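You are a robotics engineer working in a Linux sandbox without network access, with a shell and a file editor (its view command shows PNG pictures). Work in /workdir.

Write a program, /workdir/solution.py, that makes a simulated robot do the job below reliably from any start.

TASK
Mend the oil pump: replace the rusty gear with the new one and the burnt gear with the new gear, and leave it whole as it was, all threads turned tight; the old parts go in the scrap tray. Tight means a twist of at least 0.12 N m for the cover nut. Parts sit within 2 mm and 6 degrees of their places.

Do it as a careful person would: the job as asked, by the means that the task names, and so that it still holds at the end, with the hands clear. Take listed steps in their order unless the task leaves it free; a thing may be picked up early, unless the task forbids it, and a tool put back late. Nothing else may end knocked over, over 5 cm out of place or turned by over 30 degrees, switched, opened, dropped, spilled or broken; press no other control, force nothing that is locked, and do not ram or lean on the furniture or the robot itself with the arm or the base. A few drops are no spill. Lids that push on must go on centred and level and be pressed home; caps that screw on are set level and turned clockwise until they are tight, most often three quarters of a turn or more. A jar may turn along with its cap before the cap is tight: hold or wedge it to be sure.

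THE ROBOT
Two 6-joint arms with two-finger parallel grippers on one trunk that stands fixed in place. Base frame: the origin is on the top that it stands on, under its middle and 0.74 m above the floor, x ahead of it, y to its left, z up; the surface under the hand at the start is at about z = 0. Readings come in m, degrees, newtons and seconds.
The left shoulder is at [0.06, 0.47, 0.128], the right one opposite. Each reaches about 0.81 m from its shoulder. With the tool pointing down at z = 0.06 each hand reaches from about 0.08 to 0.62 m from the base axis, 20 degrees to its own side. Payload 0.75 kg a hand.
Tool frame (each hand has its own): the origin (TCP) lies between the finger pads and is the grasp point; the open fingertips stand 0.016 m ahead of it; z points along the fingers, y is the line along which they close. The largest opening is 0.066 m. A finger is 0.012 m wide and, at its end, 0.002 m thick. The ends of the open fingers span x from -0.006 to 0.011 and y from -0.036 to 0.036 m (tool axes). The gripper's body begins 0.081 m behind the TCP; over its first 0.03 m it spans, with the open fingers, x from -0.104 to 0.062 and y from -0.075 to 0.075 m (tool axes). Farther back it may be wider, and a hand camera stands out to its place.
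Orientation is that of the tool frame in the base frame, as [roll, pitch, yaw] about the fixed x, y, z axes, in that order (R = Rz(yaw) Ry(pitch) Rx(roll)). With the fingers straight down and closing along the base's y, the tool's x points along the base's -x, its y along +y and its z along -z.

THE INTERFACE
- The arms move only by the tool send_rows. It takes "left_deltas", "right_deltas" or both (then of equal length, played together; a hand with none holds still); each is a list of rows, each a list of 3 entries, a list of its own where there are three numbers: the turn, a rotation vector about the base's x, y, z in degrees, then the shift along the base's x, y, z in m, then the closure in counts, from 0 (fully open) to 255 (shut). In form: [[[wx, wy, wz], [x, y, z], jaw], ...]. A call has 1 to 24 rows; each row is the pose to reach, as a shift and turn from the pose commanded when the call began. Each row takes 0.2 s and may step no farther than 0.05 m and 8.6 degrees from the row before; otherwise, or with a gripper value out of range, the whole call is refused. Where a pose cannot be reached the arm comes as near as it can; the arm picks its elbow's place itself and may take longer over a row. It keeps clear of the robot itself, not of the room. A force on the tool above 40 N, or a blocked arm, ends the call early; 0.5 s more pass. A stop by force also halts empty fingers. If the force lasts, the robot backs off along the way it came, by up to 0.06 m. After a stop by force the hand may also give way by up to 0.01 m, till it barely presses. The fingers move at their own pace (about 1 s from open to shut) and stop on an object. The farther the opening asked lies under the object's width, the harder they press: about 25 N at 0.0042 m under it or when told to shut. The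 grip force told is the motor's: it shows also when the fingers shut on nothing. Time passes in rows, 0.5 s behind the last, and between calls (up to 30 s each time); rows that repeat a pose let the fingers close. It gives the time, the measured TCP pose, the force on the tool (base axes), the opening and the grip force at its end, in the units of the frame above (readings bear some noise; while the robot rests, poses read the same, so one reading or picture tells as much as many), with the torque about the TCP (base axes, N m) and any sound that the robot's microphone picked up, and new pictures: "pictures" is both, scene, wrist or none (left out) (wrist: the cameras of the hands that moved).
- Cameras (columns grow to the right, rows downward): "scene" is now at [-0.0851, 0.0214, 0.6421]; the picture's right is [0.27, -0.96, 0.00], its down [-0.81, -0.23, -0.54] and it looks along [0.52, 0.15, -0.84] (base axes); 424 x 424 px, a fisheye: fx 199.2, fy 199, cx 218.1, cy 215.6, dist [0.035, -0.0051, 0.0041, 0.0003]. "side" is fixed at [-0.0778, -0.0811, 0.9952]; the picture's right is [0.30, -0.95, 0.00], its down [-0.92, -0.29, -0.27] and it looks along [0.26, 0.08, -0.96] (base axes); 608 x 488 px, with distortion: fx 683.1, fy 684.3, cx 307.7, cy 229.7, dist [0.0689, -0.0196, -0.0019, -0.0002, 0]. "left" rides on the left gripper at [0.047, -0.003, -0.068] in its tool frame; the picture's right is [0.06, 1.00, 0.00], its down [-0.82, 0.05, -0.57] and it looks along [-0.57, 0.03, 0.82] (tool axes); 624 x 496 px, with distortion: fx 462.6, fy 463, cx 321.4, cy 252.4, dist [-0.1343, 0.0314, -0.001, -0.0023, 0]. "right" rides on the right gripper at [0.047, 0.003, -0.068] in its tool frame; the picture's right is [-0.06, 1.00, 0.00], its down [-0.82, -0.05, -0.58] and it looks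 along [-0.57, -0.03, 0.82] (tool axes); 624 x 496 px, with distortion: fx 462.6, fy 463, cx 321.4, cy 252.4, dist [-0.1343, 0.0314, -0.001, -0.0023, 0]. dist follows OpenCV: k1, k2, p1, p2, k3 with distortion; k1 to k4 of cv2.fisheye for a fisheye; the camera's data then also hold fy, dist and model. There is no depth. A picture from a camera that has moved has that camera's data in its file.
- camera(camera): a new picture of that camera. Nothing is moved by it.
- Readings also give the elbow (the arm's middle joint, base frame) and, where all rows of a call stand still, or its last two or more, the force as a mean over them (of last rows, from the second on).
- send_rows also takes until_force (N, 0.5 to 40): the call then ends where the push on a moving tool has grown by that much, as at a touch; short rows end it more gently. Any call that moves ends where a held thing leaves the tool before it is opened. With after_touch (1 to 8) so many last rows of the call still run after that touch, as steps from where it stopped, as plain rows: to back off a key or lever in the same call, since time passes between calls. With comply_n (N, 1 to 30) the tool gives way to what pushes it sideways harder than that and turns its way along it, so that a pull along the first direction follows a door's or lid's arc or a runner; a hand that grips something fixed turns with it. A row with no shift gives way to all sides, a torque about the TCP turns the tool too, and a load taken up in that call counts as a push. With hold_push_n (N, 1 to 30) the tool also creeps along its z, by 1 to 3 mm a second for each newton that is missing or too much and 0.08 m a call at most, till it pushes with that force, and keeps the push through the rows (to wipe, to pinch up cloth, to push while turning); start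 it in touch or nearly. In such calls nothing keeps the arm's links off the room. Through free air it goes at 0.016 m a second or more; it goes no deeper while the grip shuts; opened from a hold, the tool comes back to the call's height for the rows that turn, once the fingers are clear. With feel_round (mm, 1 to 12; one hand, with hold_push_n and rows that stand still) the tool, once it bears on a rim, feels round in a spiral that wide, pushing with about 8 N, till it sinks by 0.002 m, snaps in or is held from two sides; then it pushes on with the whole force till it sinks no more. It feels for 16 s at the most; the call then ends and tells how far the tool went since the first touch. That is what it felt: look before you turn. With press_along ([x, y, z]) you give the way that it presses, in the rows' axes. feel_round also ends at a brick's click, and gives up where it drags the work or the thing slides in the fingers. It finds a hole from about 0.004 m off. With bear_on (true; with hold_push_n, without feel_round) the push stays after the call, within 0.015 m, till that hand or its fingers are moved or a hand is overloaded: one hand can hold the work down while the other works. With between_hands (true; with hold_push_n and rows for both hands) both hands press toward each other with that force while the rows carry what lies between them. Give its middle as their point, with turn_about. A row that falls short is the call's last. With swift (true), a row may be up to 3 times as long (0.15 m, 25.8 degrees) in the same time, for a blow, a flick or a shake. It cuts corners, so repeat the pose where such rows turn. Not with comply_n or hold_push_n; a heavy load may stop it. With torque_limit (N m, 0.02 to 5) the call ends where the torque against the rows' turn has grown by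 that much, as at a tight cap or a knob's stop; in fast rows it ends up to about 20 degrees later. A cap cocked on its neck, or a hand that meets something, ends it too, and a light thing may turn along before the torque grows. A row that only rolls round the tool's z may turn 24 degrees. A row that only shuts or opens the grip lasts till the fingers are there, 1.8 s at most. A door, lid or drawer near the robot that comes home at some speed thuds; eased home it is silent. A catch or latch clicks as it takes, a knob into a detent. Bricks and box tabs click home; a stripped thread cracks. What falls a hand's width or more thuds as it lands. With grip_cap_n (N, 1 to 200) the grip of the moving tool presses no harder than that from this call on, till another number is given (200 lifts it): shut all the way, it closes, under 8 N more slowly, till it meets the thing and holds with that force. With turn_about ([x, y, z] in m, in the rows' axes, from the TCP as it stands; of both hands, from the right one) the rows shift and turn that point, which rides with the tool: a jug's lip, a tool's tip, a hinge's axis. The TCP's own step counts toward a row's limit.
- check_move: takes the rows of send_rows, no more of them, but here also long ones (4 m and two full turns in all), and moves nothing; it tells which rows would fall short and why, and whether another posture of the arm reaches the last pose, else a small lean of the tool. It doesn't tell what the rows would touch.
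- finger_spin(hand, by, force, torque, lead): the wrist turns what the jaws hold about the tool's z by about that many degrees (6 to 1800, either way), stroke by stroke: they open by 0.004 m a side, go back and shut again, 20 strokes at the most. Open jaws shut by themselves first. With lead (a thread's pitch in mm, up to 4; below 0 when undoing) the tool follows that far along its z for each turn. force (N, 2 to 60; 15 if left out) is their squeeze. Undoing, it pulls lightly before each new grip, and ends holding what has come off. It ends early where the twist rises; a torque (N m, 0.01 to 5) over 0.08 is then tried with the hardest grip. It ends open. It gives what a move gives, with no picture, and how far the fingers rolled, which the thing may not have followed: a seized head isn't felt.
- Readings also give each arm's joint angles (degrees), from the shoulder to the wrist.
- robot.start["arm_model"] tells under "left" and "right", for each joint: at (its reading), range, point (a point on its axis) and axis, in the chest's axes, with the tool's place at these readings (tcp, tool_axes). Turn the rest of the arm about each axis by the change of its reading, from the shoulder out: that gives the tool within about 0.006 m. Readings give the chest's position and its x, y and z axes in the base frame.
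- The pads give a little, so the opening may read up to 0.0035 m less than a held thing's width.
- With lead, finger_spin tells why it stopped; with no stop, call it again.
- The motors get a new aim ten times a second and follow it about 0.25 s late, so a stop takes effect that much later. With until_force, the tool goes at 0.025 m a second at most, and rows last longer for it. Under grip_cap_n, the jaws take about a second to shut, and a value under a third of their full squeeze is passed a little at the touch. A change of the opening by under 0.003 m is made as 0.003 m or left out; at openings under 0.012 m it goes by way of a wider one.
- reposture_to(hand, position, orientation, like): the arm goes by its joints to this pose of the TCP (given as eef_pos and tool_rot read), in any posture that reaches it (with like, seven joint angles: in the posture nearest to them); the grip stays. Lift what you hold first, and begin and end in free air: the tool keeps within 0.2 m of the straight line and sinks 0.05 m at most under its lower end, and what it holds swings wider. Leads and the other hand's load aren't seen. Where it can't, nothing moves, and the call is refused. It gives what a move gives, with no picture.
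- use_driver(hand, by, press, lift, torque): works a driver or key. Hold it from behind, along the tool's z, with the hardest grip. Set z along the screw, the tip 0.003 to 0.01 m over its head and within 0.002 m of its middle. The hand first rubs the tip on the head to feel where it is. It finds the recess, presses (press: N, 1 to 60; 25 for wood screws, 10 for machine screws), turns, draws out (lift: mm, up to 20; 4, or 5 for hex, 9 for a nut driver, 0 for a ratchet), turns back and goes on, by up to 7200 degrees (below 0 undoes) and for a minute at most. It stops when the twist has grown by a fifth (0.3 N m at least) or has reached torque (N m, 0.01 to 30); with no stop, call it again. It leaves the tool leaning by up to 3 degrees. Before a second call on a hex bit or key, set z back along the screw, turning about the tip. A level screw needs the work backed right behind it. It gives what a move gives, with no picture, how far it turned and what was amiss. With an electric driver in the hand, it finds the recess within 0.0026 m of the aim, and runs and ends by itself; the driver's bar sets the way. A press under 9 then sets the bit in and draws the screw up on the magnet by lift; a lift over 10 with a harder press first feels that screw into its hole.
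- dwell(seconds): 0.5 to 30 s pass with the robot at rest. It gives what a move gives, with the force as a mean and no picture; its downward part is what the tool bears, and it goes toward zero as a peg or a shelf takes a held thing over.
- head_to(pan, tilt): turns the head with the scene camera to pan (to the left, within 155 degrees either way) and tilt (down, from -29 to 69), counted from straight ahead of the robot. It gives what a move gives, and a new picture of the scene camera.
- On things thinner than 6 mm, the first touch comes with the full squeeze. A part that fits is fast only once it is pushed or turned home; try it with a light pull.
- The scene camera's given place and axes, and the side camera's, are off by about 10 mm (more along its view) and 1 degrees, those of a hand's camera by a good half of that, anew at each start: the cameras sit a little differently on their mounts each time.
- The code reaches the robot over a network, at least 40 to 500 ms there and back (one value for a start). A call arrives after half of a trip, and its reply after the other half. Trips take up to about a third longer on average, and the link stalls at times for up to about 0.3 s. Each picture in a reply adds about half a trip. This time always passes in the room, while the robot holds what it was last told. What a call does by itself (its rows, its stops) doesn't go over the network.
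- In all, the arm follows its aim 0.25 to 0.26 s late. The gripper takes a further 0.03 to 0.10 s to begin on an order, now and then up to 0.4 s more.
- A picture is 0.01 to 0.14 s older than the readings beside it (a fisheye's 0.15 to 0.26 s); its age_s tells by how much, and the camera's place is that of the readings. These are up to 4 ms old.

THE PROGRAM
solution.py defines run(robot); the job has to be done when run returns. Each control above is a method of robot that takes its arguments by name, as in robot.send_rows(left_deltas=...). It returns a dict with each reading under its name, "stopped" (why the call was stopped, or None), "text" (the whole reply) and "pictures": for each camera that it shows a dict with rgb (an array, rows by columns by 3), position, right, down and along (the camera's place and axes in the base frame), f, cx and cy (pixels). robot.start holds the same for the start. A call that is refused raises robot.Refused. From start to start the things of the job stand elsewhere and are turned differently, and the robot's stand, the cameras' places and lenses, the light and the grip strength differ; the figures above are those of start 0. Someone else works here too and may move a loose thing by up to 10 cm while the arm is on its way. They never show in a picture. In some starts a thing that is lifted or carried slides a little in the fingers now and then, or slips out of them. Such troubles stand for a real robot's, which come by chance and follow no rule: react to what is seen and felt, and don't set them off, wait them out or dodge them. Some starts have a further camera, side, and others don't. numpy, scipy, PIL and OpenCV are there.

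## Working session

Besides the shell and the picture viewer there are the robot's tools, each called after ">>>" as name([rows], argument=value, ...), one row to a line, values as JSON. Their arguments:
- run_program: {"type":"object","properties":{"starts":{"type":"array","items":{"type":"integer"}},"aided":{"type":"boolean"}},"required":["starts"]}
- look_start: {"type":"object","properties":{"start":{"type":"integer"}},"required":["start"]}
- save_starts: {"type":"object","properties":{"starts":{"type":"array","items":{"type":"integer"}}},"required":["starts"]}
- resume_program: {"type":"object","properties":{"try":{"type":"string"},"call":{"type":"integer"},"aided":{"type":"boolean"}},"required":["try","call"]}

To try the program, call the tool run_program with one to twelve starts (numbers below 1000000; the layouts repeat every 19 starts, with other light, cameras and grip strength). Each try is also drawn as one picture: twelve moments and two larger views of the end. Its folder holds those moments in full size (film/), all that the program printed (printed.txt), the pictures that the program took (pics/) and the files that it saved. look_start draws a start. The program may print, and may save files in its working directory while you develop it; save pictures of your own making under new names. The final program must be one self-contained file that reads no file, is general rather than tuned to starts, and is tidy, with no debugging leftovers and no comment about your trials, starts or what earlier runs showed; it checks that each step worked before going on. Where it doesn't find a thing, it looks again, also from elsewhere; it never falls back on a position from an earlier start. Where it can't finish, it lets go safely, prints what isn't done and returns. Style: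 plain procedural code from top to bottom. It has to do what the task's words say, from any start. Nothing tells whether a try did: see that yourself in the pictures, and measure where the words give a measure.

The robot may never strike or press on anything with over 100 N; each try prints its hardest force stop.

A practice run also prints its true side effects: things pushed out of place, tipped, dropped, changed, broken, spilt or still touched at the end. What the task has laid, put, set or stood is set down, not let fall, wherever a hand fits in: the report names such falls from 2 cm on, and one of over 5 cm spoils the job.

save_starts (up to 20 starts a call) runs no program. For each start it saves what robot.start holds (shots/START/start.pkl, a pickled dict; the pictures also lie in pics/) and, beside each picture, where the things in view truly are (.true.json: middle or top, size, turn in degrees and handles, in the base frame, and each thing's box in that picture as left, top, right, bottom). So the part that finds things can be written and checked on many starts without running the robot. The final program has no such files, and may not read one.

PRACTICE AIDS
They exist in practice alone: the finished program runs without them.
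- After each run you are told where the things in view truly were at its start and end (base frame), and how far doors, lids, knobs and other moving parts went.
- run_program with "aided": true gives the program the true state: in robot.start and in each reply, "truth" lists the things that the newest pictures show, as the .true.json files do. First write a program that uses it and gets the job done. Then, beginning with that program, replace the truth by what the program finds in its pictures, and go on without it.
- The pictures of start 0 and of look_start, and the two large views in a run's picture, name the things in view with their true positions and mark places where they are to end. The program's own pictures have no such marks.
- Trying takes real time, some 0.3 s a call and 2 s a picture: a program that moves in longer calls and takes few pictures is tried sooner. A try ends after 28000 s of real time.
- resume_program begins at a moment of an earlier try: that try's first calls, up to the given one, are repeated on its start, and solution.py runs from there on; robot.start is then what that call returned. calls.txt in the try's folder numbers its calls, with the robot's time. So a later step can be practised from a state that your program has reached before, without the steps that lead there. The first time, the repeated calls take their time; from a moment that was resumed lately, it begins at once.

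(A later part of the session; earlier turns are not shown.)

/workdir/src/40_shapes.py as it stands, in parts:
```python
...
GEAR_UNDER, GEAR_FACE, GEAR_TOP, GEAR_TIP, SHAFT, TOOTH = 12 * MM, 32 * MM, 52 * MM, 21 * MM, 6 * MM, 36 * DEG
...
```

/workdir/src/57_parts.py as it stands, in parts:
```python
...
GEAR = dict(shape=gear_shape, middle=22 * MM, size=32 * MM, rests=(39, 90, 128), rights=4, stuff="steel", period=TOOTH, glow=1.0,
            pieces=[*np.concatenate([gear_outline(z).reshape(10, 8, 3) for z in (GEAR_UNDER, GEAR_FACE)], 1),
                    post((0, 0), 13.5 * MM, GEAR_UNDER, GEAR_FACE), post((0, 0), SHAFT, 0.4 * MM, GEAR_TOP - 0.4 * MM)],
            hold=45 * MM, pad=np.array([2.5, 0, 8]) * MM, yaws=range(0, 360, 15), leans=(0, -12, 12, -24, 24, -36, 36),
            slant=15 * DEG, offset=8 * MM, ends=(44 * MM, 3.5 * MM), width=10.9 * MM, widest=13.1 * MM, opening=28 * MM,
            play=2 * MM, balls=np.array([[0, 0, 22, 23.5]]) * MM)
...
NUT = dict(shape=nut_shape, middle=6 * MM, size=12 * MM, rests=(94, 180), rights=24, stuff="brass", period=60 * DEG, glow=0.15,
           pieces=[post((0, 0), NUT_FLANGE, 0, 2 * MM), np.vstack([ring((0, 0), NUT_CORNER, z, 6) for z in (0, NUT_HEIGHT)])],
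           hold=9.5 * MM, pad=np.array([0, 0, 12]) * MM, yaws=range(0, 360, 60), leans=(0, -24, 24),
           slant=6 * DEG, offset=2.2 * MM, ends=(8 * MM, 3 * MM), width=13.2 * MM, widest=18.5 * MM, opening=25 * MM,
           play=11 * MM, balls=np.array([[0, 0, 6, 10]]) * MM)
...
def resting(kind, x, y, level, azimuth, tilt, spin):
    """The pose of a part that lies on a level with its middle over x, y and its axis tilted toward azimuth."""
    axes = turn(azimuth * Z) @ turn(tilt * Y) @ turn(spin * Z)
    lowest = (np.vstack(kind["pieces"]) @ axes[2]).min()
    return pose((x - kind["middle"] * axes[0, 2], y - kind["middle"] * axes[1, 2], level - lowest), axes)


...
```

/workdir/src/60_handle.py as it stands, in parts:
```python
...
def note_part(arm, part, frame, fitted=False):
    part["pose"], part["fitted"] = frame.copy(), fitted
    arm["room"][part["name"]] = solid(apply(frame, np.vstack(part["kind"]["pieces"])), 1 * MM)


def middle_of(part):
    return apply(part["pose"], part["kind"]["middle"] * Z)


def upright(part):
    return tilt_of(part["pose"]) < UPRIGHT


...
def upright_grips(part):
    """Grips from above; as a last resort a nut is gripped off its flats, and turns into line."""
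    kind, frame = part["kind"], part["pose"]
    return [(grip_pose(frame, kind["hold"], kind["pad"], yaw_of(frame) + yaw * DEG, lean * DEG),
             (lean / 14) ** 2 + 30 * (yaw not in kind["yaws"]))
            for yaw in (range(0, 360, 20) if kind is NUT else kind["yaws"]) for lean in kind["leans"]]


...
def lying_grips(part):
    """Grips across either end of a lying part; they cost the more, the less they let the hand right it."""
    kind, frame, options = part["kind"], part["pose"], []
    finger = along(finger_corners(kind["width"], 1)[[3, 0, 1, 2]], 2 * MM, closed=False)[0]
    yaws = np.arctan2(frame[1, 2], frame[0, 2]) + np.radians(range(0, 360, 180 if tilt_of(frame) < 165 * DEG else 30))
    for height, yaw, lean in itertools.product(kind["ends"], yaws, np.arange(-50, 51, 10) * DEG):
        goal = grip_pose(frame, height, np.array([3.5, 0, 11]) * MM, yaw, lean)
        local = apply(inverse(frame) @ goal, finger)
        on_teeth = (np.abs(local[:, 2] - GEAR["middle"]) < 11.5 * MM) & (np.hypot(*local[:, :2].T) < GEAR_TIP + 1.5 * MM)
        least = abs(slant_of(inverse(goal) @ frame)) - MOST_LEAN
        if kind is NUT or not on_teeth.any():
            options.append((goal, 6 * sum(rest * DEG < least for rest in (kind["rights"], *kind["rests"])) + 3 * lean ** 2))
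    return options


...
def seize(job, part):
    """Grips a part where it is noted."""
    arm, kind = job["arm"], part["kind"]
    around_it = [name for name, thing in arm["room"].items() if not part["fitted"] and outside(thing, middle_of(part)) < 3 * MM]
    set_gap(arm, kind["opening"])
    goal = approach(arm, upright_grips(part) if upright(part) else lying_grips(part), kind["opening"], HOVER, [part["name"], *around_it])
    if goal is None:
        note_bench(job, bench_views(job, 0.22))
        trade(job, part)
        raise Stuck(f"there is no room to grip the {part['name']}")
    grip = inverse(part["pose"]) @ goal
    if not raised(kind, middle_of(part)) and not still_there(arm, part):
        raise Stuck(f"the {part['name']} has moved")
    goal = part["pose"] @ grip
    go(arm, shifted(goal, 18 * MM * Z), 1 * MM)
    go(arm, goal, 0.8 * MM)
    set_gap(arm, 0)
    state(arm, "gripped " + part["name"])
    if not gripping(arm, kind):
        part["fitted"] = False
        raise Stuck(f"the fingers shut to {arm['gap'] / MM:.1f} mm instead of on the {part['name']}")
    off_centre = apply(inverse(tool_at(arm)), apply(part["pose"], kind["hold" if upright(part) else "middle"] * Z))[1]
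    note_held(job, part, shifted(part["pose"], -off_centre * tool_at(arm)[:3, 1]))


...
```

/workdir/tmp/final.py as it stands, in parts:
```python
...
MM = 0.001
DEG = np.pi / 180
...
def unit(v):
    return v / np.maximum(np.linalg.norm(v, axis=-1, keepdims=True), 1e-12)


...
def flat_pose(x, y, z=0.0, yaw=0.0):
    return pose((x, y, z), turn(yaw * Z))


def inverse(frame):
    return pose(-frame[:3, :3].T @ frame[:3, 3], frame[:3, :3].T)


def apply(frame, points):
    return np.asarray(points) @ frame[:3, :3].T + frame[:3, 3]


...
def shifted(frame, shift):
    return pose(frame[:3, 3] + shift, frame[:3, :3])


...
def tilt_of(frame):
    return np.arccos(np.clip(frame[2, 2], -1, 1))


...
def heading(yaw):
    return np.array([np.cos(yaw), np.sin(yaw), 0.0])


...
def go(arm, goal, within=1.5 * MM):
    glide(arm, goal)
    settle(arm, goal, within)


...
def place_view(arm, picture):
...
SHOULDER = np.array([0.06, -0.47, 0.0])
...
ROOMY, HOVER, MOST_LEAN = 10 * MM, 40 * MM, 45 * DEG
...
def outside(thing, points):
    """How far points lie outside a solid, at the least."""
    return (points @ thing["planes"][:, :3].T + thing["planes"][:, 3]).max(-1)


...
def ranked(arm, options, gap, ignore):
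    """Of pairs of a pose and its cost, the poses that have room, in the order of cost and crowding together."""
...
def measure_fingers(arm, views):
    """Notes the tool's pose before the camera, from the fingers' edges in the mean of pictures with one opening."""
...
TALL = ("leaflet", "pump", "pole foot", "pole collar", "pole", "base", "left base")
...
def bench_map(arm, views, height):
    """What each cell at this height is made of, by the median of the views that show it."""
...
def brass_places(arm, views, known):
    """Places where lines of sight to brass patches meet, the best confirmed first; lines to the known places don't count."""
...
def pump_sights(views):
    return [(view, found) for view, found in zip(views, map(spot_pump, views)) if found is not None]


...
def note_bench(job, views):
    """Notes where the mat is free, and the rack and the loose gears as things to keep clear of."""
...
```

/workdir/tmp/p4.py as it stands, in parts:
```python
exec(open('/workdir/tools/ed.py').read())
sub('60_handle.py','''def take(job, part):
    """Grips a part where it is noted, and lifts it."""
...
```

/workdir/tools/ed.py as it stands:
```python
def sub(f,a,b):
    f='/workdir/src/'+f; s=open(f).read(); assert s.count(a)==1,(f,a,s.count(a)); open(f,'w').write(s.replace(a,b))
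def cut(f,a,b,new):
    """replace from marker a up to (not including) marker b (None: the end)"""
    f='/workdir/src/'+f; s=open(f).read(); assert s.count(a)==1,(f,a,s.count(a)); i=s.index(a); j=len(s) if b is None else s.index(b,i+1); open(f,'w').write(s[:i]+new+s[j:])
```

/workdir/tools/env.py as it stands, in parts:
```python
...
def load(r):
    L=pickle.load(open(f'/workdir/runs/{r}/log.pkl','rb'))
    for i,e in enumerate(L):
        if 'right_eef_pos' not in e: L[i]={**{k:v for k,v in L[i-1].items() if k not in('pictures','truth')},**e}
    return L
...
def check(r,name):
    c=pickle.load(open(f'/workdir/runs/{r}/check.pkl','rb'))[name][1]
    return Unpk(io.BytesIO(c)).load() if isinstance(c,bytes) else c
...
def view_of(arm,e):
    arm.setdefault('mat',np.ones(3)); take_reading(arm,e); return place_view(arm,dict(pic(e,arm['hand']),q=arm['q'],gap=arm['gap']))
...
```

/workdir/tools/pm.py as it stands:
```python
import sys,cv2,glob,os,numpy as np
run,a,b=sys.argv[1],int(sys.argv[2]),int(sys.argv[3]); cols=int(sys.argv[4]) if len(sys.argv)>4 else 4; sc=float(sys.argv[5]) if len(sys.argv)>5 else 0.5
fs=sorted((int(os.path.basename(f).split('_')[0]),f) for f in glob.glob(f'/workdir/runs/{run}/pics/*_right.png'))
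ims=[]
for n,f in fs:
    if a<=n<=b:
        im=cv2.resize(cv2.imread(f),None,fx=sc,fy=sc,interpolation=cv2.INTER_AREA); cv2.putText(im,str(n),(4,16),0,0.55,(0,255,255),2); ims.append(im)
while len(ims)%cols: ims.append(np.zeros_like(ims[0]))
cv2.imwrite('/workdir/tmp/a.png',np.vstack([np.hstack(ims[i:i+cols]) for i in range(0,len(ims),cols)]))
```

```bash
cd /workdir && cat > tmp/mem.py <<'E'
import resource,time,tracemalloc
exec(open('/workdir/tools/env.py').read())
rss=lambda t: print(t,'peak MB',resource.getrusage(0).ru_maxrss//1024)
rss('imports')
run=sys.argv[1]; L=load(run); job=check(run,'s1'); arm=job['arm']; n=pickle.load(open(f'/workdir/runs/{run}/check.pkl','rb'))['s1'][0]
idx=[i for i,e in enumerate(L) if 'right' in e['pictures'] and i>3 and e['call']<=n]
L={i:L[i] for i in idx}; import gc; gc.collect(); rss('log')
def trace(*a): pass
tracemalloc.start()
def tm(t):
    c,p=tracemalloc.get_traced_memory(); print(t,'now',c>>20,'peak',p>>20,'cpu %.1f'%time.process_time()); tracemalloc.reset_peak()
old=[view_of(arm,L[i]) for i in idx]; tm('%d views'%len(old))
measure_fingers(arm,old[:10]); tm('fingers')
s=pump_sights(old[:11]); tm('sights'); print([(round(f['share'],4),f['count'],(f['pose'][:3,3]*1e3).round(3)) for v,f in s])
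views=[place_view(arm,v) for v in old]; tm('placed')
bench_map(arm,views,0.02); tm('map')
note_bench(job,views); tm('bench'); print(job['lumps'])
print(np.array(brass_places(arm,views[:14],[]))*1e3); tm('brass')
E
python tmp/mem.py 042_start15
```

```text
imports peak MB 105
log peak MB 129
21 views now 223 peak 225 cpu 1.0
fingers now 223 peak 257 cpu 1.4
sights now 223 peak 230 cpu 2.3
[(0.9901, 200, array([133.51, -69.07,  -0.23]))]
placed now 427 peak 430 cpu 2.7
map now 427 peak 481 cpu 4.1
bench now 428 peak 481 cpu 5.6
{'lump 0': array([ 0.09, -0.22,  0.  ]), 'lump 1': array([ 0.24, -0.15,  0.  ]), 'lump 2': array([ 0.13, -0.38,  0.  ]), 'lump 3': array([ 0.1 , -0.35,  0.  ]), 'lump 4': array([ 0.16, -0.41,  0.  ])}
[[ 103.92 -115.94   62.  ]
 [ 317.36 -188.92   44.  ]
 [ 175.18  -68.6    62.  ]
 [ 102.61  -22.77   64.  ]
 [ 321.78 -122.2    44.  ]
 [ 341.21  -44.2    74.  ]
 [ 202.82 -293.27    6.  ]
 [ 205.4  -273.94    6.  ]
 [ 202.54 -281.32    6.  ]
 [ 203.81 -255.73    6.  ]
 [ 227.05 -213.83    6.  ]
 [ 216.08 -220.58    6.  ]
 [ 188.88 -286.32    6.  ]
 [ 483.14 -693.55    6.  ]
 [ 268.59 -666.09    6.  ]
 [ 213.01 -321.23    6.  ]
 [ 541.59 -671.17    6.  ]
 [ 405.86 -671.74    6.  ]
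 [ 501.97 -247.68    6.  ]]
brass now 428 peak 435 cpu 5.7
```

>>> run_program(starts=[399,412,402,409,500,501,502,503,504,505,506,507])

```text
start 399: the program ran to its end; ended at 1954 s after 1414 calls; force stops 0; side effects: none; picture: runs/050_start399/film.png
truly, at the start (base frame, m): new gear middle [0.151, -0.031, 0.026], turned 170.0 degrees; new gear middle [0.433, -0.229, 0.02], turned 92.0 degrees; pump cover middle [0.286, -0.02, 0.061], turned -90.0 degrees; cover nut middle [0.25, 0.027, 0.063], turned -90.0 degrees; cover nut middle [0.25, -0.067, 0.063], turned -90.0 degrees; cover nut middle [0.322, -0.02, 0.063], turned -90.0 degrees; scrap tray top [0.248, 0.192, 0.004], turned -53.0 degrees; leaflet middle [0.513, 0.06, 0.133], turned -95.0 degrees; scrap tray middle [0.248, 0.192, 0.014], turned -53.0 degrees; gear rack middle [0.344, -0.24, 0.01], turned -90.0 degrees; spanner middle [0.55, -0.42, 0.004], turned -30.0 degrees
truly, at the end (base frame, m): new gear middle [0.28, -0.038, 0.042], turned 147.0 degrees; new gear middle [0.28, -0.002, 0.042], turned -165.0 degrees; pump cover middle [0.286, -0.02, 0.061], turned -90.0 degrees; cover nut middle [0.25, 0.027, 0.063], turned 148.0 degrees; cover nut middle [0.25, -0.067, 0.063], turned 80.0 degrees; cover nut middle [0.322, -0.02, 0.063], turned 24.0 degrees; rusty gear middle [0.222, 0.224, 0.027], turned -151.0 degrees; burnt gear middle [0.267, 0.174, 0.027], turned -78.0 degrees; scrap tray top [0.248, 0.192, 0.004], turned -53.0 degrees; gear rack middle [0.344, -0.24, 0.01], turned -90.0 degrees; scrap tray middle [0.248, 0.192, 0.014], turned -53.0 degrees; spanner middle [0.55, -0.42, 0.004], turned -30.0 degrees
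Trouble: stopped in row 2 (right hand): the held thing left the tool; the commanded pose is now the measured one.
The pump is mended.

start 412: the program ran to its end; ended at 1761 s after 1082 calls; force stops 0; side effects: none; picture: runs/050_start412/film.png
truly, at the start (base frame, m): new gear middle [0.162, -0.172, 0.026], turned -114.0 degrees; new gear middle [0.11, -0.321, 0.026], turned 19.0 degrees; pump cover middle [0.186, -0.07, 0.061], turned -90.0 degrees; cover nut middle [0.15, -0.023, 0.063], turned -90.0 degrees; cover nut middle [0.15, -0.117, 0.063], turned -90.0 degrees; cover nut middle [0.222, -0.07, 0.063], turned -90.0 degrees; scrap tray top [0.06, 0.172, 0.004], turned -69.0 degrees; leaflet middle [0.448, -0.141, 0.133], turned -98.0 degrees; gear rack middle [0.245, -0.29, 0.01], turned -90.0 degrees; scrap tray middle [0.06, 0.172, 0.014], turned -69.0 degrees; spanner middle [0.45, -0.47, 0.004], turned -30.0 degrees
truly, at the end (base frame, m): new gear middle [0.18, -0.051, 0.042], turned -90.0 degrees; new gear middle [0.18, -0.088, 0.042], turned 0.0 degrees; pump cover middle [0.186, -0.069, 0.061], turned -90.0 degrees; cover nut middle [0.15, -0.023, 0.063], turned -152.0 degrees; cover nut middle [0.15, -0.117, 0.063], turned -157.0 degrees; cover nut middle [0.222, -0.07, 0.063], turned 25.0 degrees; rusty gear middle [0.044, 0.204, 0.027], turned -104.0 degrees; burnt gear middle [0.09, 0.145, 0.027], turned -40.0 degrees; scrap tray top [0.06, 0.172, 0.004], turned -69.0 degrees; gear rack middle [0.245, -0.29, 0.01], turned -90.0 degrees; spanner middle [0.45, -0.47, 0.004], turned -30.0 degrees; leaflet middle [0.448, -0.141, 0.133], turned -98.0 degrees; scrap tray middle [0.06, 0.172, 0.014],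 turned -69.0 degrees
The pump is mended.

start 402: the program ran to its end; ended at 1492 s after 958 calls; force stops 0; side effects: none; picture: runs/050_start402/film.png
truly, at the start (base frame, m): new gear middle [0.177, -0.242, 0.026], turned -94.0 degrees; new gear middle [0.212, -0.419, 0.026], turned 168.0 degrees; pump cover middle [0.186, -0.07, 0.061], turned -90.0 degrees; cover nut middle [0.15, -0.023, 0.063], turned -90.0 degrees; cover nut middle [0.15, -0.117, 0.063], turned -90.0 degrees; cover nut middle [0.222, -0.07, 0.063], turned -90.0 degrees; scrap tray top [0.213, 0.152, 0.004], turned -84.0 degrees; gear rack middle [0.245, -0.29, 0.01], turned -90.0 degrees; spanner middle [0.45, -0.47, 0.004], turned -30.0 degrees
truly, at the end (base frame, m): new gear middle [0.18, -0.088, 0.042], turned -35.0 degrees; new gear middle [0.18, -0.052, 0.042], turned -90.0 degrees; pump cover middle [0.185, -0.07, 0.061], turned -90.0 degrees; cover nut middle [0.15, -0.023, 0.063], turned 88.0 degrees; cover nut middle [0.15, -0.117, 0.063], turned -154.0 degrees; cover nut middle [0.222, -0.07, 0.063], turned 27.0 degrees; rusty gear middle [0.217, 0.199, 0.027], turned -135.0 degrees; burnt gear middle [0.217, 0.126, 0.027], turned -35.0 degrees; scrap tray top [0.213, 0.153, 0.004], turned -84.0 degrees; gear rack middle [0.245, -0.29, 0.01], turned -90.0 degrees; spanner middle [0.45, -0.47, 0.004], turned -30.0 degrees; scrap tray middle [0.213, 0.153, 0.014], turned -84.0 degrees
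The pump is mended.

start 409: the program ran to its end; ended at 1714 s after 1234 calls; force stops 0; side effects: none; picture: runs/050_start409/film.png
truly, at the start (base frame, m): new gear middle [0.063, -0.12, 0.026], turned 162.0 degrees; new gear middle [0.467, -0.298, 0.026], turned 169.0 degrees; pump cover middle [0.236, -0.07, 0.061], turned -90.0 degrees; cover nut middle [0.2, -0.023, 0.063], turned -90.0 degrees; cover nut middle [0.2, -0.117, 0.063], turned -90.0 degrees; cover nut middle [0.272, -0.07, 0.063], turned -90.0 degrees; scrap tray top [0.278, 0.182, 0.004], turned -104.0 degrees; gear rack middle [0.295, -0.29, 0.01], turned -90.0 degrees; leaflet middle [0.508, -0.017, 0.133], turned -94.0 degrees; scrap tray middle [0.278, 0.182, 0.014], turned -104.0 degrees; spanner middle [0.5, -0.47, 0.004], turned -30.0 degrees
truly, at the end (base frame, m): new gear middle [0.231, -0.051, 0.042], turned -164.0 degrees; new gear middle [0.409, -0.248, 0.023], turned 154.0 degrees; pump cover middle [0.082, -0.236, 0.013], turned -100.0 degrees; cover nut middle [0.224, -0.198, 0.007], turned 70.0 degrees; cover nut middle [0.125, -0.107, 0.007], turned -31.0 degrees; cover nut middle [0.172, -0.197, 0.007], turned 9.0 degrees; rusty gear middle [0.286, 0.227, 0.027], turned -125.0 degrees; burnt gear middle [0.269, 0.148, 0.027], turned -34.0 degrees; scrap tray top [0.278, 0.182, 0.004], turned -104.0 degrees; gear rack middle [0.295, -0.29, 0.01], turned -90.0 degrees; spanner middle [0.5, -0.47, 0.004], turned -30.0 degrees; scrap tray middle [0.278, 0.182, 0.014], turned -104.0 degrees
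Trouble: there is no room to grip the new gear 2.
Trouble: there is no room to grip the new gear 2.
Trouble: there is no room to grip the new gear 2.
Trouble: there is no room to grip the new gear 2.
Trouble: there is no room to grip the new gear 2.
Trouble: there is no room to grip the new gear 2.
Trouble: there is no room to grip the new gear 2.
Trouble: there is no room to grip the new gear 2.
Not done: fit the new gear 2; true up the new gears; fit the cover; fit and tighten the nut 1; fit and tighten the nut 2; fit and tighten the nut 3.

start 500: the program ran to its end; ended at 1394 s after 999 calls; force stops 0; side effects: none; picture: runs/050_start500/film.png
truly, at the start (base frame, m): new gear middle [0.079, -0.203, 0.026], turned -137.0 degrees; new gear middle [0.268, -0.335, 0.026], turned -165.0 degrees; pump cover middle [0.136, -0.07, 0.061], turned -90.0 degrees; cover nut middle [0.1, -0.023, 0.063], turned -90.0 degrees; cover nut middle [0.1, -0.117, 0.063], turned -90.0 degrees; cover nut middle [0.172, -0.07, 0.063], turned -90.0 degrees; scrap tray top [0.106, 0.203, 0.004], turned -100.0 degrees; spanner middle [0.4, -0.47, 0.004], turned -30.0 degrees; gear rack middle [0.195, -0.29, 0.01], turned -90.0 degrees; leaflet middle [0.366, -0.043, 0.133], turned -88.0 degrees
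truly, at the end (base frame, m): new gear middle [0.13, -0.088, 0.042], turned -144.0 degrees; new gear middle [0.13, -0.051, 0.042], turned -127.0 degrees; pump cover middle [0.137, -0.069, 0.061], turned -90.0 degrees; cover nut middle [0.1, -0.023, 0.063], turned 148.0 degrees; cover nut middle [0.1, -0.117, 0.063], turned -93.0 degrees; cover nut middle [0.172, -0.07, 0.063], turned 81.0 degrees; rusty gear middle [0.113, 0.244, 0.027], turned -140.0 degrees; burnt gear middle [0.101, 0.174, 0.027], turned -39.0 degrees; scrap tray top [0.106, 0.203, 0.004], turned -100.0 degrees; spanner middle [0.4, -0.47, 0.004], turned -30.0 degrees; gear rack middle [0.195, -0.29, 0.01], turned -90.0 degrees; scrap tray middle [0.106, 0.203, 0.014], turned -100.0 degrees
The pump is mended.

start 501: the program ran to its end; ended at 1992 s after 1152 calls; force stops 0; side effects: none; picture: runs/050_start501/film.png
truly, at the start (base frame, m): new gear middle [0.169, -0.223, 0.026], turned -173.0 degrees; new gear middle [0.529, -0.205, 0.026], turned 162.0 degrees; pump cover middle [0.286, -0.02, 0.061], turned -90.0 degrees; cover nut middle [0.25, 0.027, 0.063], turned -90.0 degrees; cover nut middle [0.25, -0.067, 0.063], turned -90.0 degrees; cover nut middle [0.322, -0.02, 0.063], turned -90.0 degrees; scrap tray top [0.259, 0.198, 0.004], turned -55.0 degrees; leaflet middle [0.538, 0.065, 0.133], turned -79.0 degrees; gear rack middle [0.345, -0.24, 0.01], turned -90.0 degrees; scrap tray middle [0.259, 0.198, 0.014], turned -55.0 degrees; spanner middle [0.55, -0.42, 0.004], turned -30.0 degrees
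truly, at the end (base frame, m): new gear middle [0.28, -0.038, 0.042], turned 179.0 degrees; new gear middle [0.28, -0.002, 0.042], turned -17.0 degrees; pump cover middle [0.286, -0.02, 0.061], turned -90.0 degrees; cover nut middle [0.25, 0.027, 0.063], turned 28.0 degrees; cover nut middle [0.25, -0.067, 0.063], turned 21.0 degrees; cover nut middle [0.322, -0.02, 0.063], turned 85.0 degrees; rusty gear middle [0.247, 0.244, 0.027], turned -171.0 degrees; burnt gear middle [0.279, 0.182, 0.027], turned -74.0 degrees; scrap tray top [0.259, 0.198, 0.004], turned -55.0 degrees; gear rack middle [0.345, -0.24, 0.01], turned -90.0 degrees; scrap tray middle [0.259, 0.198, 0.014], turned -55.0 degrees; spanner middle [0.55, -0.42, 0.004], turned -30.0 degrees
The pump is mended.

start 502: the program ran to its end; ended at 1511 s after 1037 calls; force stops 0; side effects: none; picture: runs/050_start502/film.png
truly, at the start (base frame, m): new gear middle [0.078, -0.342, 0.026], turned -149.0 degrees; new gear middle [0.16, -0.298, 0.026], turned 150.0 degrees; pump cover middle [0.186, -0.07, 0.061], turned -90.0 degrees; cover nut middle [0.15, -0.023, 0.063], turned -90.0 degrees; cover nut middle [0.15, -0.117, 0.063], turned -90.0 degrees; cover nut middle [0.222, -0.07, 0.063], turned -90.0 degrees; scrap tray top [0.198, 0.153, 0.004], turned -104.0 degrees; spanner middle [0.45, -0.47, 0.004], turned -30.0 degrees; gear rack middle [0.245, -0.29, 0.01], turned -90.0 degrees; leaflet middle [0.431, -0.17, 0.133], turned -97.0 degrees; scrap tray middle [0.198, 0.153, 0.014], turned -104.0 degrees
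truly, at the end (base frame, m): new gear middle [0.18, -0.088, 0.042], turned -144.0 degrees; new gear middle [0.18, -0.051, 0.042], turned -126.0 degrees; pump cover middle [0.187, -0.069, 0.061], turned -90.0 degrees; cover nut middle [0.15, -0.023, 0.063], turned -32.0 degrees; cover nut middle [0.15, -0.117, 0.063], turned 87.0 degrees; cover nut middle [0.222, -0.07, 0.063], turned -92.0 degrees; rusty gear middle [0.211, 0.199, 0.027], turned -135.0 degrees; burnt gear middle [0.188, 0.13, 0.027], turned -30.0 degrees; scrap tray top [0.198, 0.153, 0.004], turned -104.0 degrees; gear rack middle [0.245, -0.29, 0.01], turned -90.0 degrees; spanner middle [0.45, -0.47, 0.004], turned -30.0 degrees; leaflet middle [0.431, -0.17, 0.133], turned -97.0 degrees; scrap tray middle [0.198, 0.153, 0.014], turned -104.0 degrees
The pump is mended.

start 503: the program ran to its end; ended at 1722 s after 1121 calls; force stops 0; side effects: none; picture: runs/050_start503/film.png
truly, at the start (base frame, m): new gear middle [0.121, -0.111, 0.026], turned -49.0 degrees; new gear middle [0.296, -0.277, 0.026], turned 179.0 degrees; pump cover middle [0.336, -0.07, 0.061], turned -90.0 degrees; cover nut middle [0.3, -0.023, 0.063], turned -90.0 degrees; cover nut middle [0.3, -0.117, 0.063], turned -90.0 degrees; cover nut middle [0.372, -0.07, 0.063], turned -90.0 degrees; scrap tray top [0.32, 0.17, 0.004], turned -54.0 degrees; scrap tray middle [0.32, 0.17, 0.014], turned -54.0 degrees; gear rack middle [0.395, -0.29, 0.01], turned -90.0 degrees; leaflet middle [0.619, -0.042, 0.133], turned -89.0 degrees
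truly, at the end (base frame, m): new gear middle [0.33, -0.088, 0.042], turned -73.0 degrees; new gear middle [0.33, -0.052, 0.042], turned 91.0 degrees; pump cover middle [0.337, -0.069, 0.061], turned -90.0 degrees; cover nut middle [0.3, -0.023, 0.063], turned 28.0 degrees; cover nut middle [0.3, -0.117, 0.063], turned -91.0 degrees; cover nut middle [0.372, -0.07, 0.063], turned 86.0 degrees; rusty gear middle [0.294, 0.201, 0.027], turned -157.0 degrees; burnt gear middle [0.347, 0.157, 0.027], turned -63.0 degrees; scrap tray top [0.32, 0.171, 0.004], turned -54.0 degrees; gear rack middle [0.395, -0.29, 0.01], turned -90.0 degrees; scrap tray middle [0.32, 0.171, 0.014], turned -54.0 degrees; spanner middle [0.6, -0.47, 0.004], turned -30.0 degrees
The pump is mended.

start 504: the program ran to its end; ended at 1549 s after 1109 calls; force stops 0; side effects: none; picture: runs/050_start504/film.png
truly, at the start (base frame, m): new gear middle [0.063, -0.12, 0.026], turned 162.0 degrees; new gear middle [0.467, -0.298, 0.026], turned 169.0 degrees; pump cover middle [0.236, -0.07, 0.061], turned -90.0 degrees; cover nut middle [0.2, -0.023, 0.063], turned -90.0 degrees; cover nut middle [0.2, -0.117, 0.063], turned -90.0 degrees; cover nut middle [0.272, -0.07, 0.063], turned -90.0 degrees; scrap tray top [0.278, 0.182, 0.004], turned -104.0 degrees; leaflet middle [0.508, -0.017, 0.133], turned -94.0 degrees; scrap tray middle [0.278, 0.182, 0.014], turned -104.0 degrees; gear rack middle [0.295, -0.29, 0.01], turned -90.0 degrees
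truly, at the end (base frame, m): new gear middle [0.23, -0.088, 0.042], turned 73.0 degrees; new gear middle [0.23, -0.051, 0.042], turned -19.0 degrees; pump cover middle [0.237, -0.069, 0.061], turned -90.0 degrees; cover nut middle [0.2, -0.023, 0.063], turned 28.0 degrees; cover nut middle [0.2, -0.117, 0.063], turned 83.0 degrees; cover nut middle [0.272, -0.07, 0.063], turned -94.0 degrees; rusty gear middle [0.293, 0.228, 0.027], turned -136.0 degrees; burnt gear middle [0.27, 0.152, 0.027], turned -32.0 degrees; scrap tray top [0.278, 0.182, 0.004], turned -104.0 degrees; gear rack middle [0.295, -0.29, 0.01], turned -90.0 degrees; spanner middle [0.5, -0.47, 0.004], turned -30.0 degrees; scrap tray middle [0.278, 0.182, 0.014], turned -104.0 degrees
Trouble: the new gear 2 has moved.
The pump is mended.

start 505: the program ran to its end; ended at 1625 s after 1097 calls; force stops 0; side effects: none; picture: runs/050_start505/film.png
truly, at the start (base frame, m): new gear middle [0.362, -0.227, 0.026], turned -136.0 degrees; new gear middle [0.171, -0.221, 0.026], turned 123.0 degrees; pump cover middle [0.186, -0.02, 0.061], turned -90.0 degrees; cover nut middle [0.15, 0.027, 0.063], turned -90.0 degrees; cover nut middle [0.15, -0.067, 0.063], turned -90.0 degrees; cover nut middle [0.222, -0.02, 0.063], turned -90.0 degrees; scrap tray top [0.092, 0.22, 0.004], turned -68.0 degrees; leaflet middle [0.383, 0.07, 0.133], turned -84.0 degrees; gear rack middle [0.245, -0.24, 0.01], turned -90.0 degrees; scrap tray middle [0.092, 0.22, 0.014], turned -68.0 degrees; spanner middle [0.45, -0.42, 0.004], turned -30.0 degrees
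truly, at the end (base frame, m): new gear middle [0.18, -0.002, 0.042], turned -125.0 degrees; new gear middle [0.18, -0.038, 0.042], turned 142.0 degrees; pump cover middle [0.186, -0.02, 0.061], turned -90.0 degrees; cover nut middle [0.15, 0.027, 0.063], turned -152.0 degrees; cover nut middle [0.15, -0.067, 0.063], turned -96.0 degrees; cover nut middle [0.222, -0.02, 0.063], turned 25.0 degrees; rusty gear middle [0.082, 0.266, 0.027], turned -122.0 degrees; burnt gear middle [0.101, 0.193, 0.027], turned -27.0 degrees; scrap tray top [0.092, 0.22, 0.004], turned -68.0 degrees; spanner middle [0.45, -0.42, 0.004], turned -30.0 degrees; gear rack middle [0.245, -0.24, 0.01], turned -90.0 degrees; scrap tray middle [0.092, 0.22, 0.014], turned -68.0 degrees; leaflet middle [0.383, 0.07, 0.133], turned -84.0 degrees
The pump is mended.

start 506: the program ran to its end; ended at 1726 s after 1199 calls; force stops 0; side effects: none; picture: runs/050_start506/film.png
truly, at the start (base frame, m): new gear middle [0.226, -0.318, 0.023], turned 83.0 degrees; new gear middle [0.104, -0.035, 0.026], turned -123.0 degrees; pump cover middle [0.236, -0.02, 0.061], turned -90.0 degrees; cover nut middle [0.2, 0.027, 0.063], turned -90.0 degrees; cover nut middle [0.2, -0.067, 0.063], turned -90.0 degrees; cover nut middle [0.272, -0.02, 0.063], turned -90.0 degrees; scrap tray top [0.142, 0.17, 0.004], turned -73.0 degrees; leaflet middle [0.472, 0.101, 0.133], turned -82.0 degrees; gear rack middle [0.295, -0.262, 0.01], turned -106.0 degrees; scrap tray middle [0.142, 0.17, 0.014], turned -73.0 degrees; spanner middle [0.5, -0.42, 0.004], turned -30.0 degrees
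truly, at the end (base frame, m): new gear middle [0.23, -0.038, 0.042], turned 110.0 degrees; new gear middle [0.23, -0.001, 0.042], turned -19.0 degrees; pump cover middle [0.235, -0.02, 0.061], turned -90.0 degrees; cover nut middle [0.2, 0.027, 0.063], turned 26.0 degrees; cover nut middle [0.2, -0.067, 0.063], turned 24.0 degrees; cover nut middle [0.272, -0.02, 0.063], turned -34.0 degrees; rusty gear middle [0.135, 0.211, 0.027], turned -126.0 degrees; burnt gear middle [0.148, 0.146, 0.027], turned -63.0 degrees; scrap tray top [0.142, 0.17, 0.004], turned -73.0 degrees; gear rack middle [0.295, -0.262, 0.01], turned -106.0 degrees; spanner middle [0.5, -0.42, 0.004], turned -30.0 degrees; scrap tray middle [0.142, 0.17, 0.014], turned -73.0 degrees
Trouble: stopped in row 2 (right hand): the held thing left the tool; the commanded pose is now the measured one.
Trouble: stopped in row 2 (right hand): the held thing left the tool; the commanded pose is now the measured one.
The pump is mended.

start 507: the program ran to its end; ended at 1627 s after 1141 calls; force stops 0; side effects: none; picture: runs/050_start507/film.png
truly, at the start (base frame, m): new gear middle [0.162, -0.172, 0.026], turned -114.0 degrees; new gear middle [0.11, -0.321, 0.026], turned 19.0 degrees; pump cover middle [0.186, -0.07, 0.061], turned -90.0 degrees; cover nut middle [0.15, -0.023, 0.063], turned -90.0 degrees; cover nut middle [0.15, -0.117, 0.063], turned -90.0 degrees; cover nut middle [0.222, -0.07, 0.063], turned -90.0 degrees; scrap tray top [0.06, 0.172, 0.004], turned -69.0 degrees; leaflet middle [0.448, -0.141, 0.133], turned -98.0 degrees; gear rack middle [0.245, -0.29, 0.01], turned -90.0 degrees; scrap tray middle [0.06, 0.172, 0.014], turned -69.0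 degrees; spanner middle [0.45, -0.47, 0.004], turned -30.0 degrees
truly, at the end (base frame, m): new gear middle [0.18, -0.052, 0.042], turned -90.0 degrees; new gear middle [0.18, -0.088, 0.042], turned 72.0 degrees; pump cover middle [0.187, -0.07, 0.061], turned -90.0 degrees; cover nut middle [0.15, -0.023, 0.063], turned 89.0 degrees; cover nut middle [0.15, -0.117, 0.063], turned -155.0 degrees; cover nut middle [0.222, -0.07, 0.063], turned -91.0 degrees; rusty gear middle [0.056, 0.199, 0.027], turned -120.0 degrees; burnt gear middle [0.087, 0.135, 0.027], turned -19.0 degrees; scrap tray top [0.06, 0.172, 0.004], turned -69.0 degrees; gear rack middle [0.245, -0.29, 0.01], turned -90.0 degrees; spanner middle [0.45, -0.47, 0.004], turned -30.0 degrees; leaflet middle [0.448, -0.141, 0.133], turned -98.0 degrees; scrap tray middle [0.06, 0.172, 0.014], turned -69.0 degrees
The pump is mended.
```

```bash
cd /workdir; sort -k2 -n tmp/memlog.txt | tail -1; sort -k6 -n tmp/memlog.txt | tail -1; ls runs/050_start409/pics | grep png | sed 's/_right.png//' | sort -n | awk '$1>640 && $1<860' | tr '\n' ' '; python tools/pm.py 050_start409 690 760 4 0.5
```

```text
10:46:57 2233 oom_kill 2 max_rss_MB 238
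10:47:12 2188 oom_kill 2 max_rss_MB 248
663 666 696 713 716 719 722 726 731 737 742 745 748 751 755 758 761 764 768 771 774 777 780 784 789 792 796 800 804 810 816 819 822 825 828 831 834 837 841 844 847 850 853 857 
```

View /workdir/tmp/a.png

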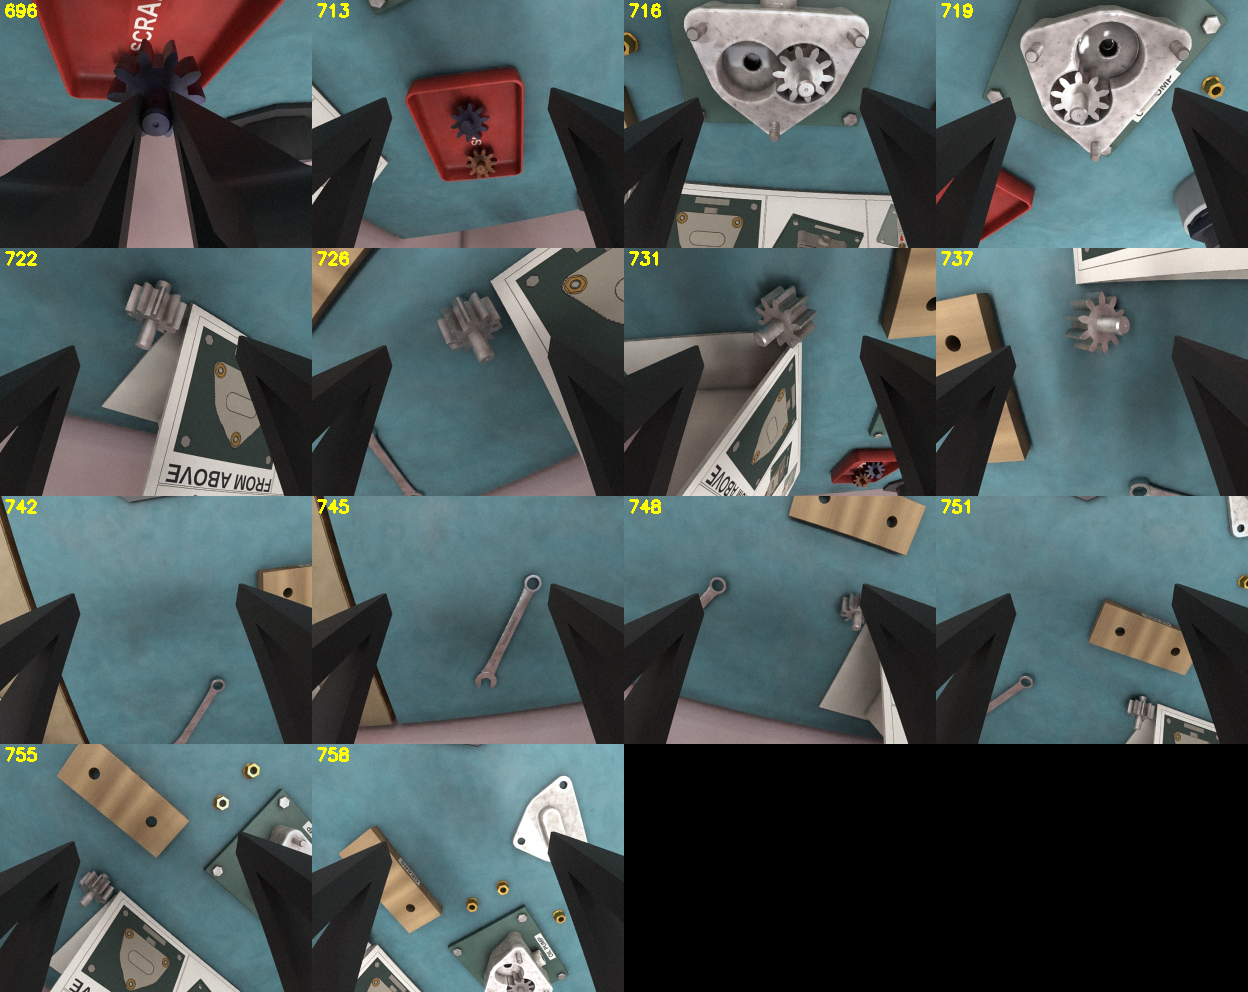

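```bash
cd /workdir; grep -n "LEAFLET" src/40_shapes.py; grep -n -A8 "^def finger_corners\|^def hand_pose\|^def hand_yaw" src/*.py | cut -d- -f3- | grep -v '^$' | cut -c1-170 | head -30; cat > tmp/mc.py <<'E'
exec(open('/workdir/tools/env.py').read())
def trace(*a): pass
if len(sys.argv)>3: exec(open(sys.argv[3]).read())
RUNS='039_start0 039_start1 042_start136 042_start137 038_start24 041_start120 041_start121 039_start8 041_start123 041_start124 039_start12 039_start109 039_start15 041_start130 041_start131 038_start2051'.split()
def cases(run,n,seed=0):
    rng=np.random.default_rng(seed); job=check(run,'s4'); arm=job['arm']
    homes=list(job['lumps'].items())[:2]; room0=dict(arm['room']); out=[]
    while len(out)<n:
        name,home=homes[len(out)%len(homes)]
        r,a=rng.uniform(.03,.1),rng.uniform(0,2*np.pi); p=home+r*heading(a)
        tilt=rng.choice([0,39,90,128],p=[.1,.3,.4,.2]); f=resting(GEAR,p[0],p[1],0,rng.uniform(0,2*np.pi),tilt*DEG,TOOTH/2)
        pts=apply(f,np.vstack(GEAR['pieces'])); room={k:v for k,v in room0.items() if k!=name}
        if any(outside(t,pts).min()<1*MM for t in room.values()): continue
        out.append((job,room,f,tilt))
    return out
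def grips(job,room,f):
    arm=job['arm']; arm['room']=dict(room); part=job['new'][0]; note_part(arm,part,f)
    around=[n for n,t in arm['room'].items() if outside(t,middle_of(part))<3*MM]
    return next(ranked(arm,upright_grips(part) if upright(part) else lying_grips(part),GEAR['opening'],[part['name'],*around]),None)
if __name__=='__main__':
  k=int(sys.argv[1]); bad=[]; tot=0
  for run in RUNS[k::2]:
    for i,(job,room,f,tilt) in enumerate(cases(run,int(sys.argv[2]))):
        tot+=1
        if grips(job,room,f) is None:
            c=apply(f,22*MM*Z); d,n=min((outside(t,c),n) for n,t in room.items() if n in TALL)
            bad.append((run,i)); print(run[4:],i,'t%d'%tilt,(c[:2]*1e3).round(),n,'%.0f'%(d*1e3),'reach %.0f'%(np.linalg.norm(c-SHOULDER)*1e3))
  print('BAD',len(bad),'of',tot); pickle.dump(bad,open(f'/workdir/tmp/bad{k}{len(sys.argv)}.pkl','wb'))
E
time (python tmp/mc.py 0 40 > tmp/m0.txt & python tmp/mc.py 1 40 > tmp/m1.txt; wait); cat tmp/m0.txt tmp/m1.txt | awk '/BAD/{print;next}{k=$3" "$(NF-3); n[k]++}END{for(k in n)print k,n[k]}' | sort
```

```text
15:LEAFLET_FACE = np.array([[0, 210, 0], [0, -210, 0], [124, -210, 265], [124, 210, 265]]) * MM
16:LEAFLET = np.vstack([LEAFLET_FACE, LEAFLET_FACE[:2] + 193 * MM * X])
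87:    return [edges(along(LEAFLET_FACE, 12 * MM), "white", 1)]
src/10_base.py:79:def hand_pose(position, yaw, lean=0.0):
    """Fingers down; the camera looks toward yaw, and lean swings the fingers that way."""
    return pose(position, turn(yaw * Z) @ turn(-lean * Y) @ DOWN)
src/10_base.py:84:def hand_yaw(tool):
    return np.arctan2(-tool[0, 1], tool[1, 1])
def heading(yaw):
    return np.array([np.cos(yaw), np.sin(yaw), 0.0])
src/40_shapes.py:19:def finger_corners(gap, side):
    """In the tool's frame: both corners of a fingertip, a point on its inner edge and one on its outer edge."""
    corners = np.array([[8.8, 0.0, 16.17], [-1.42, -0.14, 15.83], [-18.16, 4.6, -30], [13.6, 13.35, -10]]) * MM
    return (corners + gap / 2 * Y) * [1, side, 1]
def finger_shape(gap):
    groups = []
    for side in (-1, 1):
BAD 21 of 320
BAD 27 of 320
t128 base 7
t128 foot 4
t128 leaflet 5
t39 base 8
t39 foot 2
t39 leaflet 5
t90 base 8
t90 foot 2
t90 leaflet 6
t90 pump 1
real	0m15.064s
user	0m28.553s
sys	0m0.180s
```

```bash
cd /workdir && python - <<'E'
exec(open('tools/ed.py').read())
sub('60_handle.py','''    """Grips across either end of a lying part; they cost the more, the less they let the hand right it."""
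''','''    """Grips across either end of a lying part; they cost the more, the less they let the hand right it.

    As a last resort the hand is banked about the part's axis, away from what stands beside it."""
''')
sub('60_handle.py','''        if kind is NUT or not on_teeth.any():
            options.append((goal, 6 * sum(rest * DEG < least for rest in (kind["rights"], *kind["rests"])) + 3 * lean ** 2))
''','''        cost = 6 * sum(rest * DEG < least for rest in (kind["rights"], *kind["rests"])) + 3 * lean ** 2
        for bank in range(-90, 91, 15) if kind is NUT or not on_teeth.any() else ():
            banked = frame @ flat_pose(0, 0, 0, bank * DEG) @ inverse(frame) @ goal
            if np.pi - tilt_of(banked) < MOST_LEAN + 12 * DEG and abs(banked[2, 1]) < np.sin(MOST_LEAN + 1 * DEG):
                options.append((banked, cost + (20 + abs(bank) / 10) * (bank != 0)))
''')
sub('60_handle.py','''    go(arm, shifted(goal, 18 * MM * Z), 1 * MM)
''','''    go(arm, shifted(goal, 18 * MM * unit(Z - goal[2, 1] * goal[:3, 1])), 1 * MM)
''')
E
time (python tmp/mc.py 0 40 > tmp/m0.txt & python tmp/mc.py 1 40 > tmp/m1.txt; wait); cat tmp/m0.txt tmp/m1.txt
```

```text
start0 1 t39 [ 58. -52.] pole foot 25 reach 419
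start15 21 t39 [ 179. -464.] base 52 reach 121
BAD 2 of 320
start1 35 t128 [ 69. -30.] pole foot 23 reach 440
BAD 1 of 320
real	0m19.406s
user	0m37.912s
sys	0m0.122s
```

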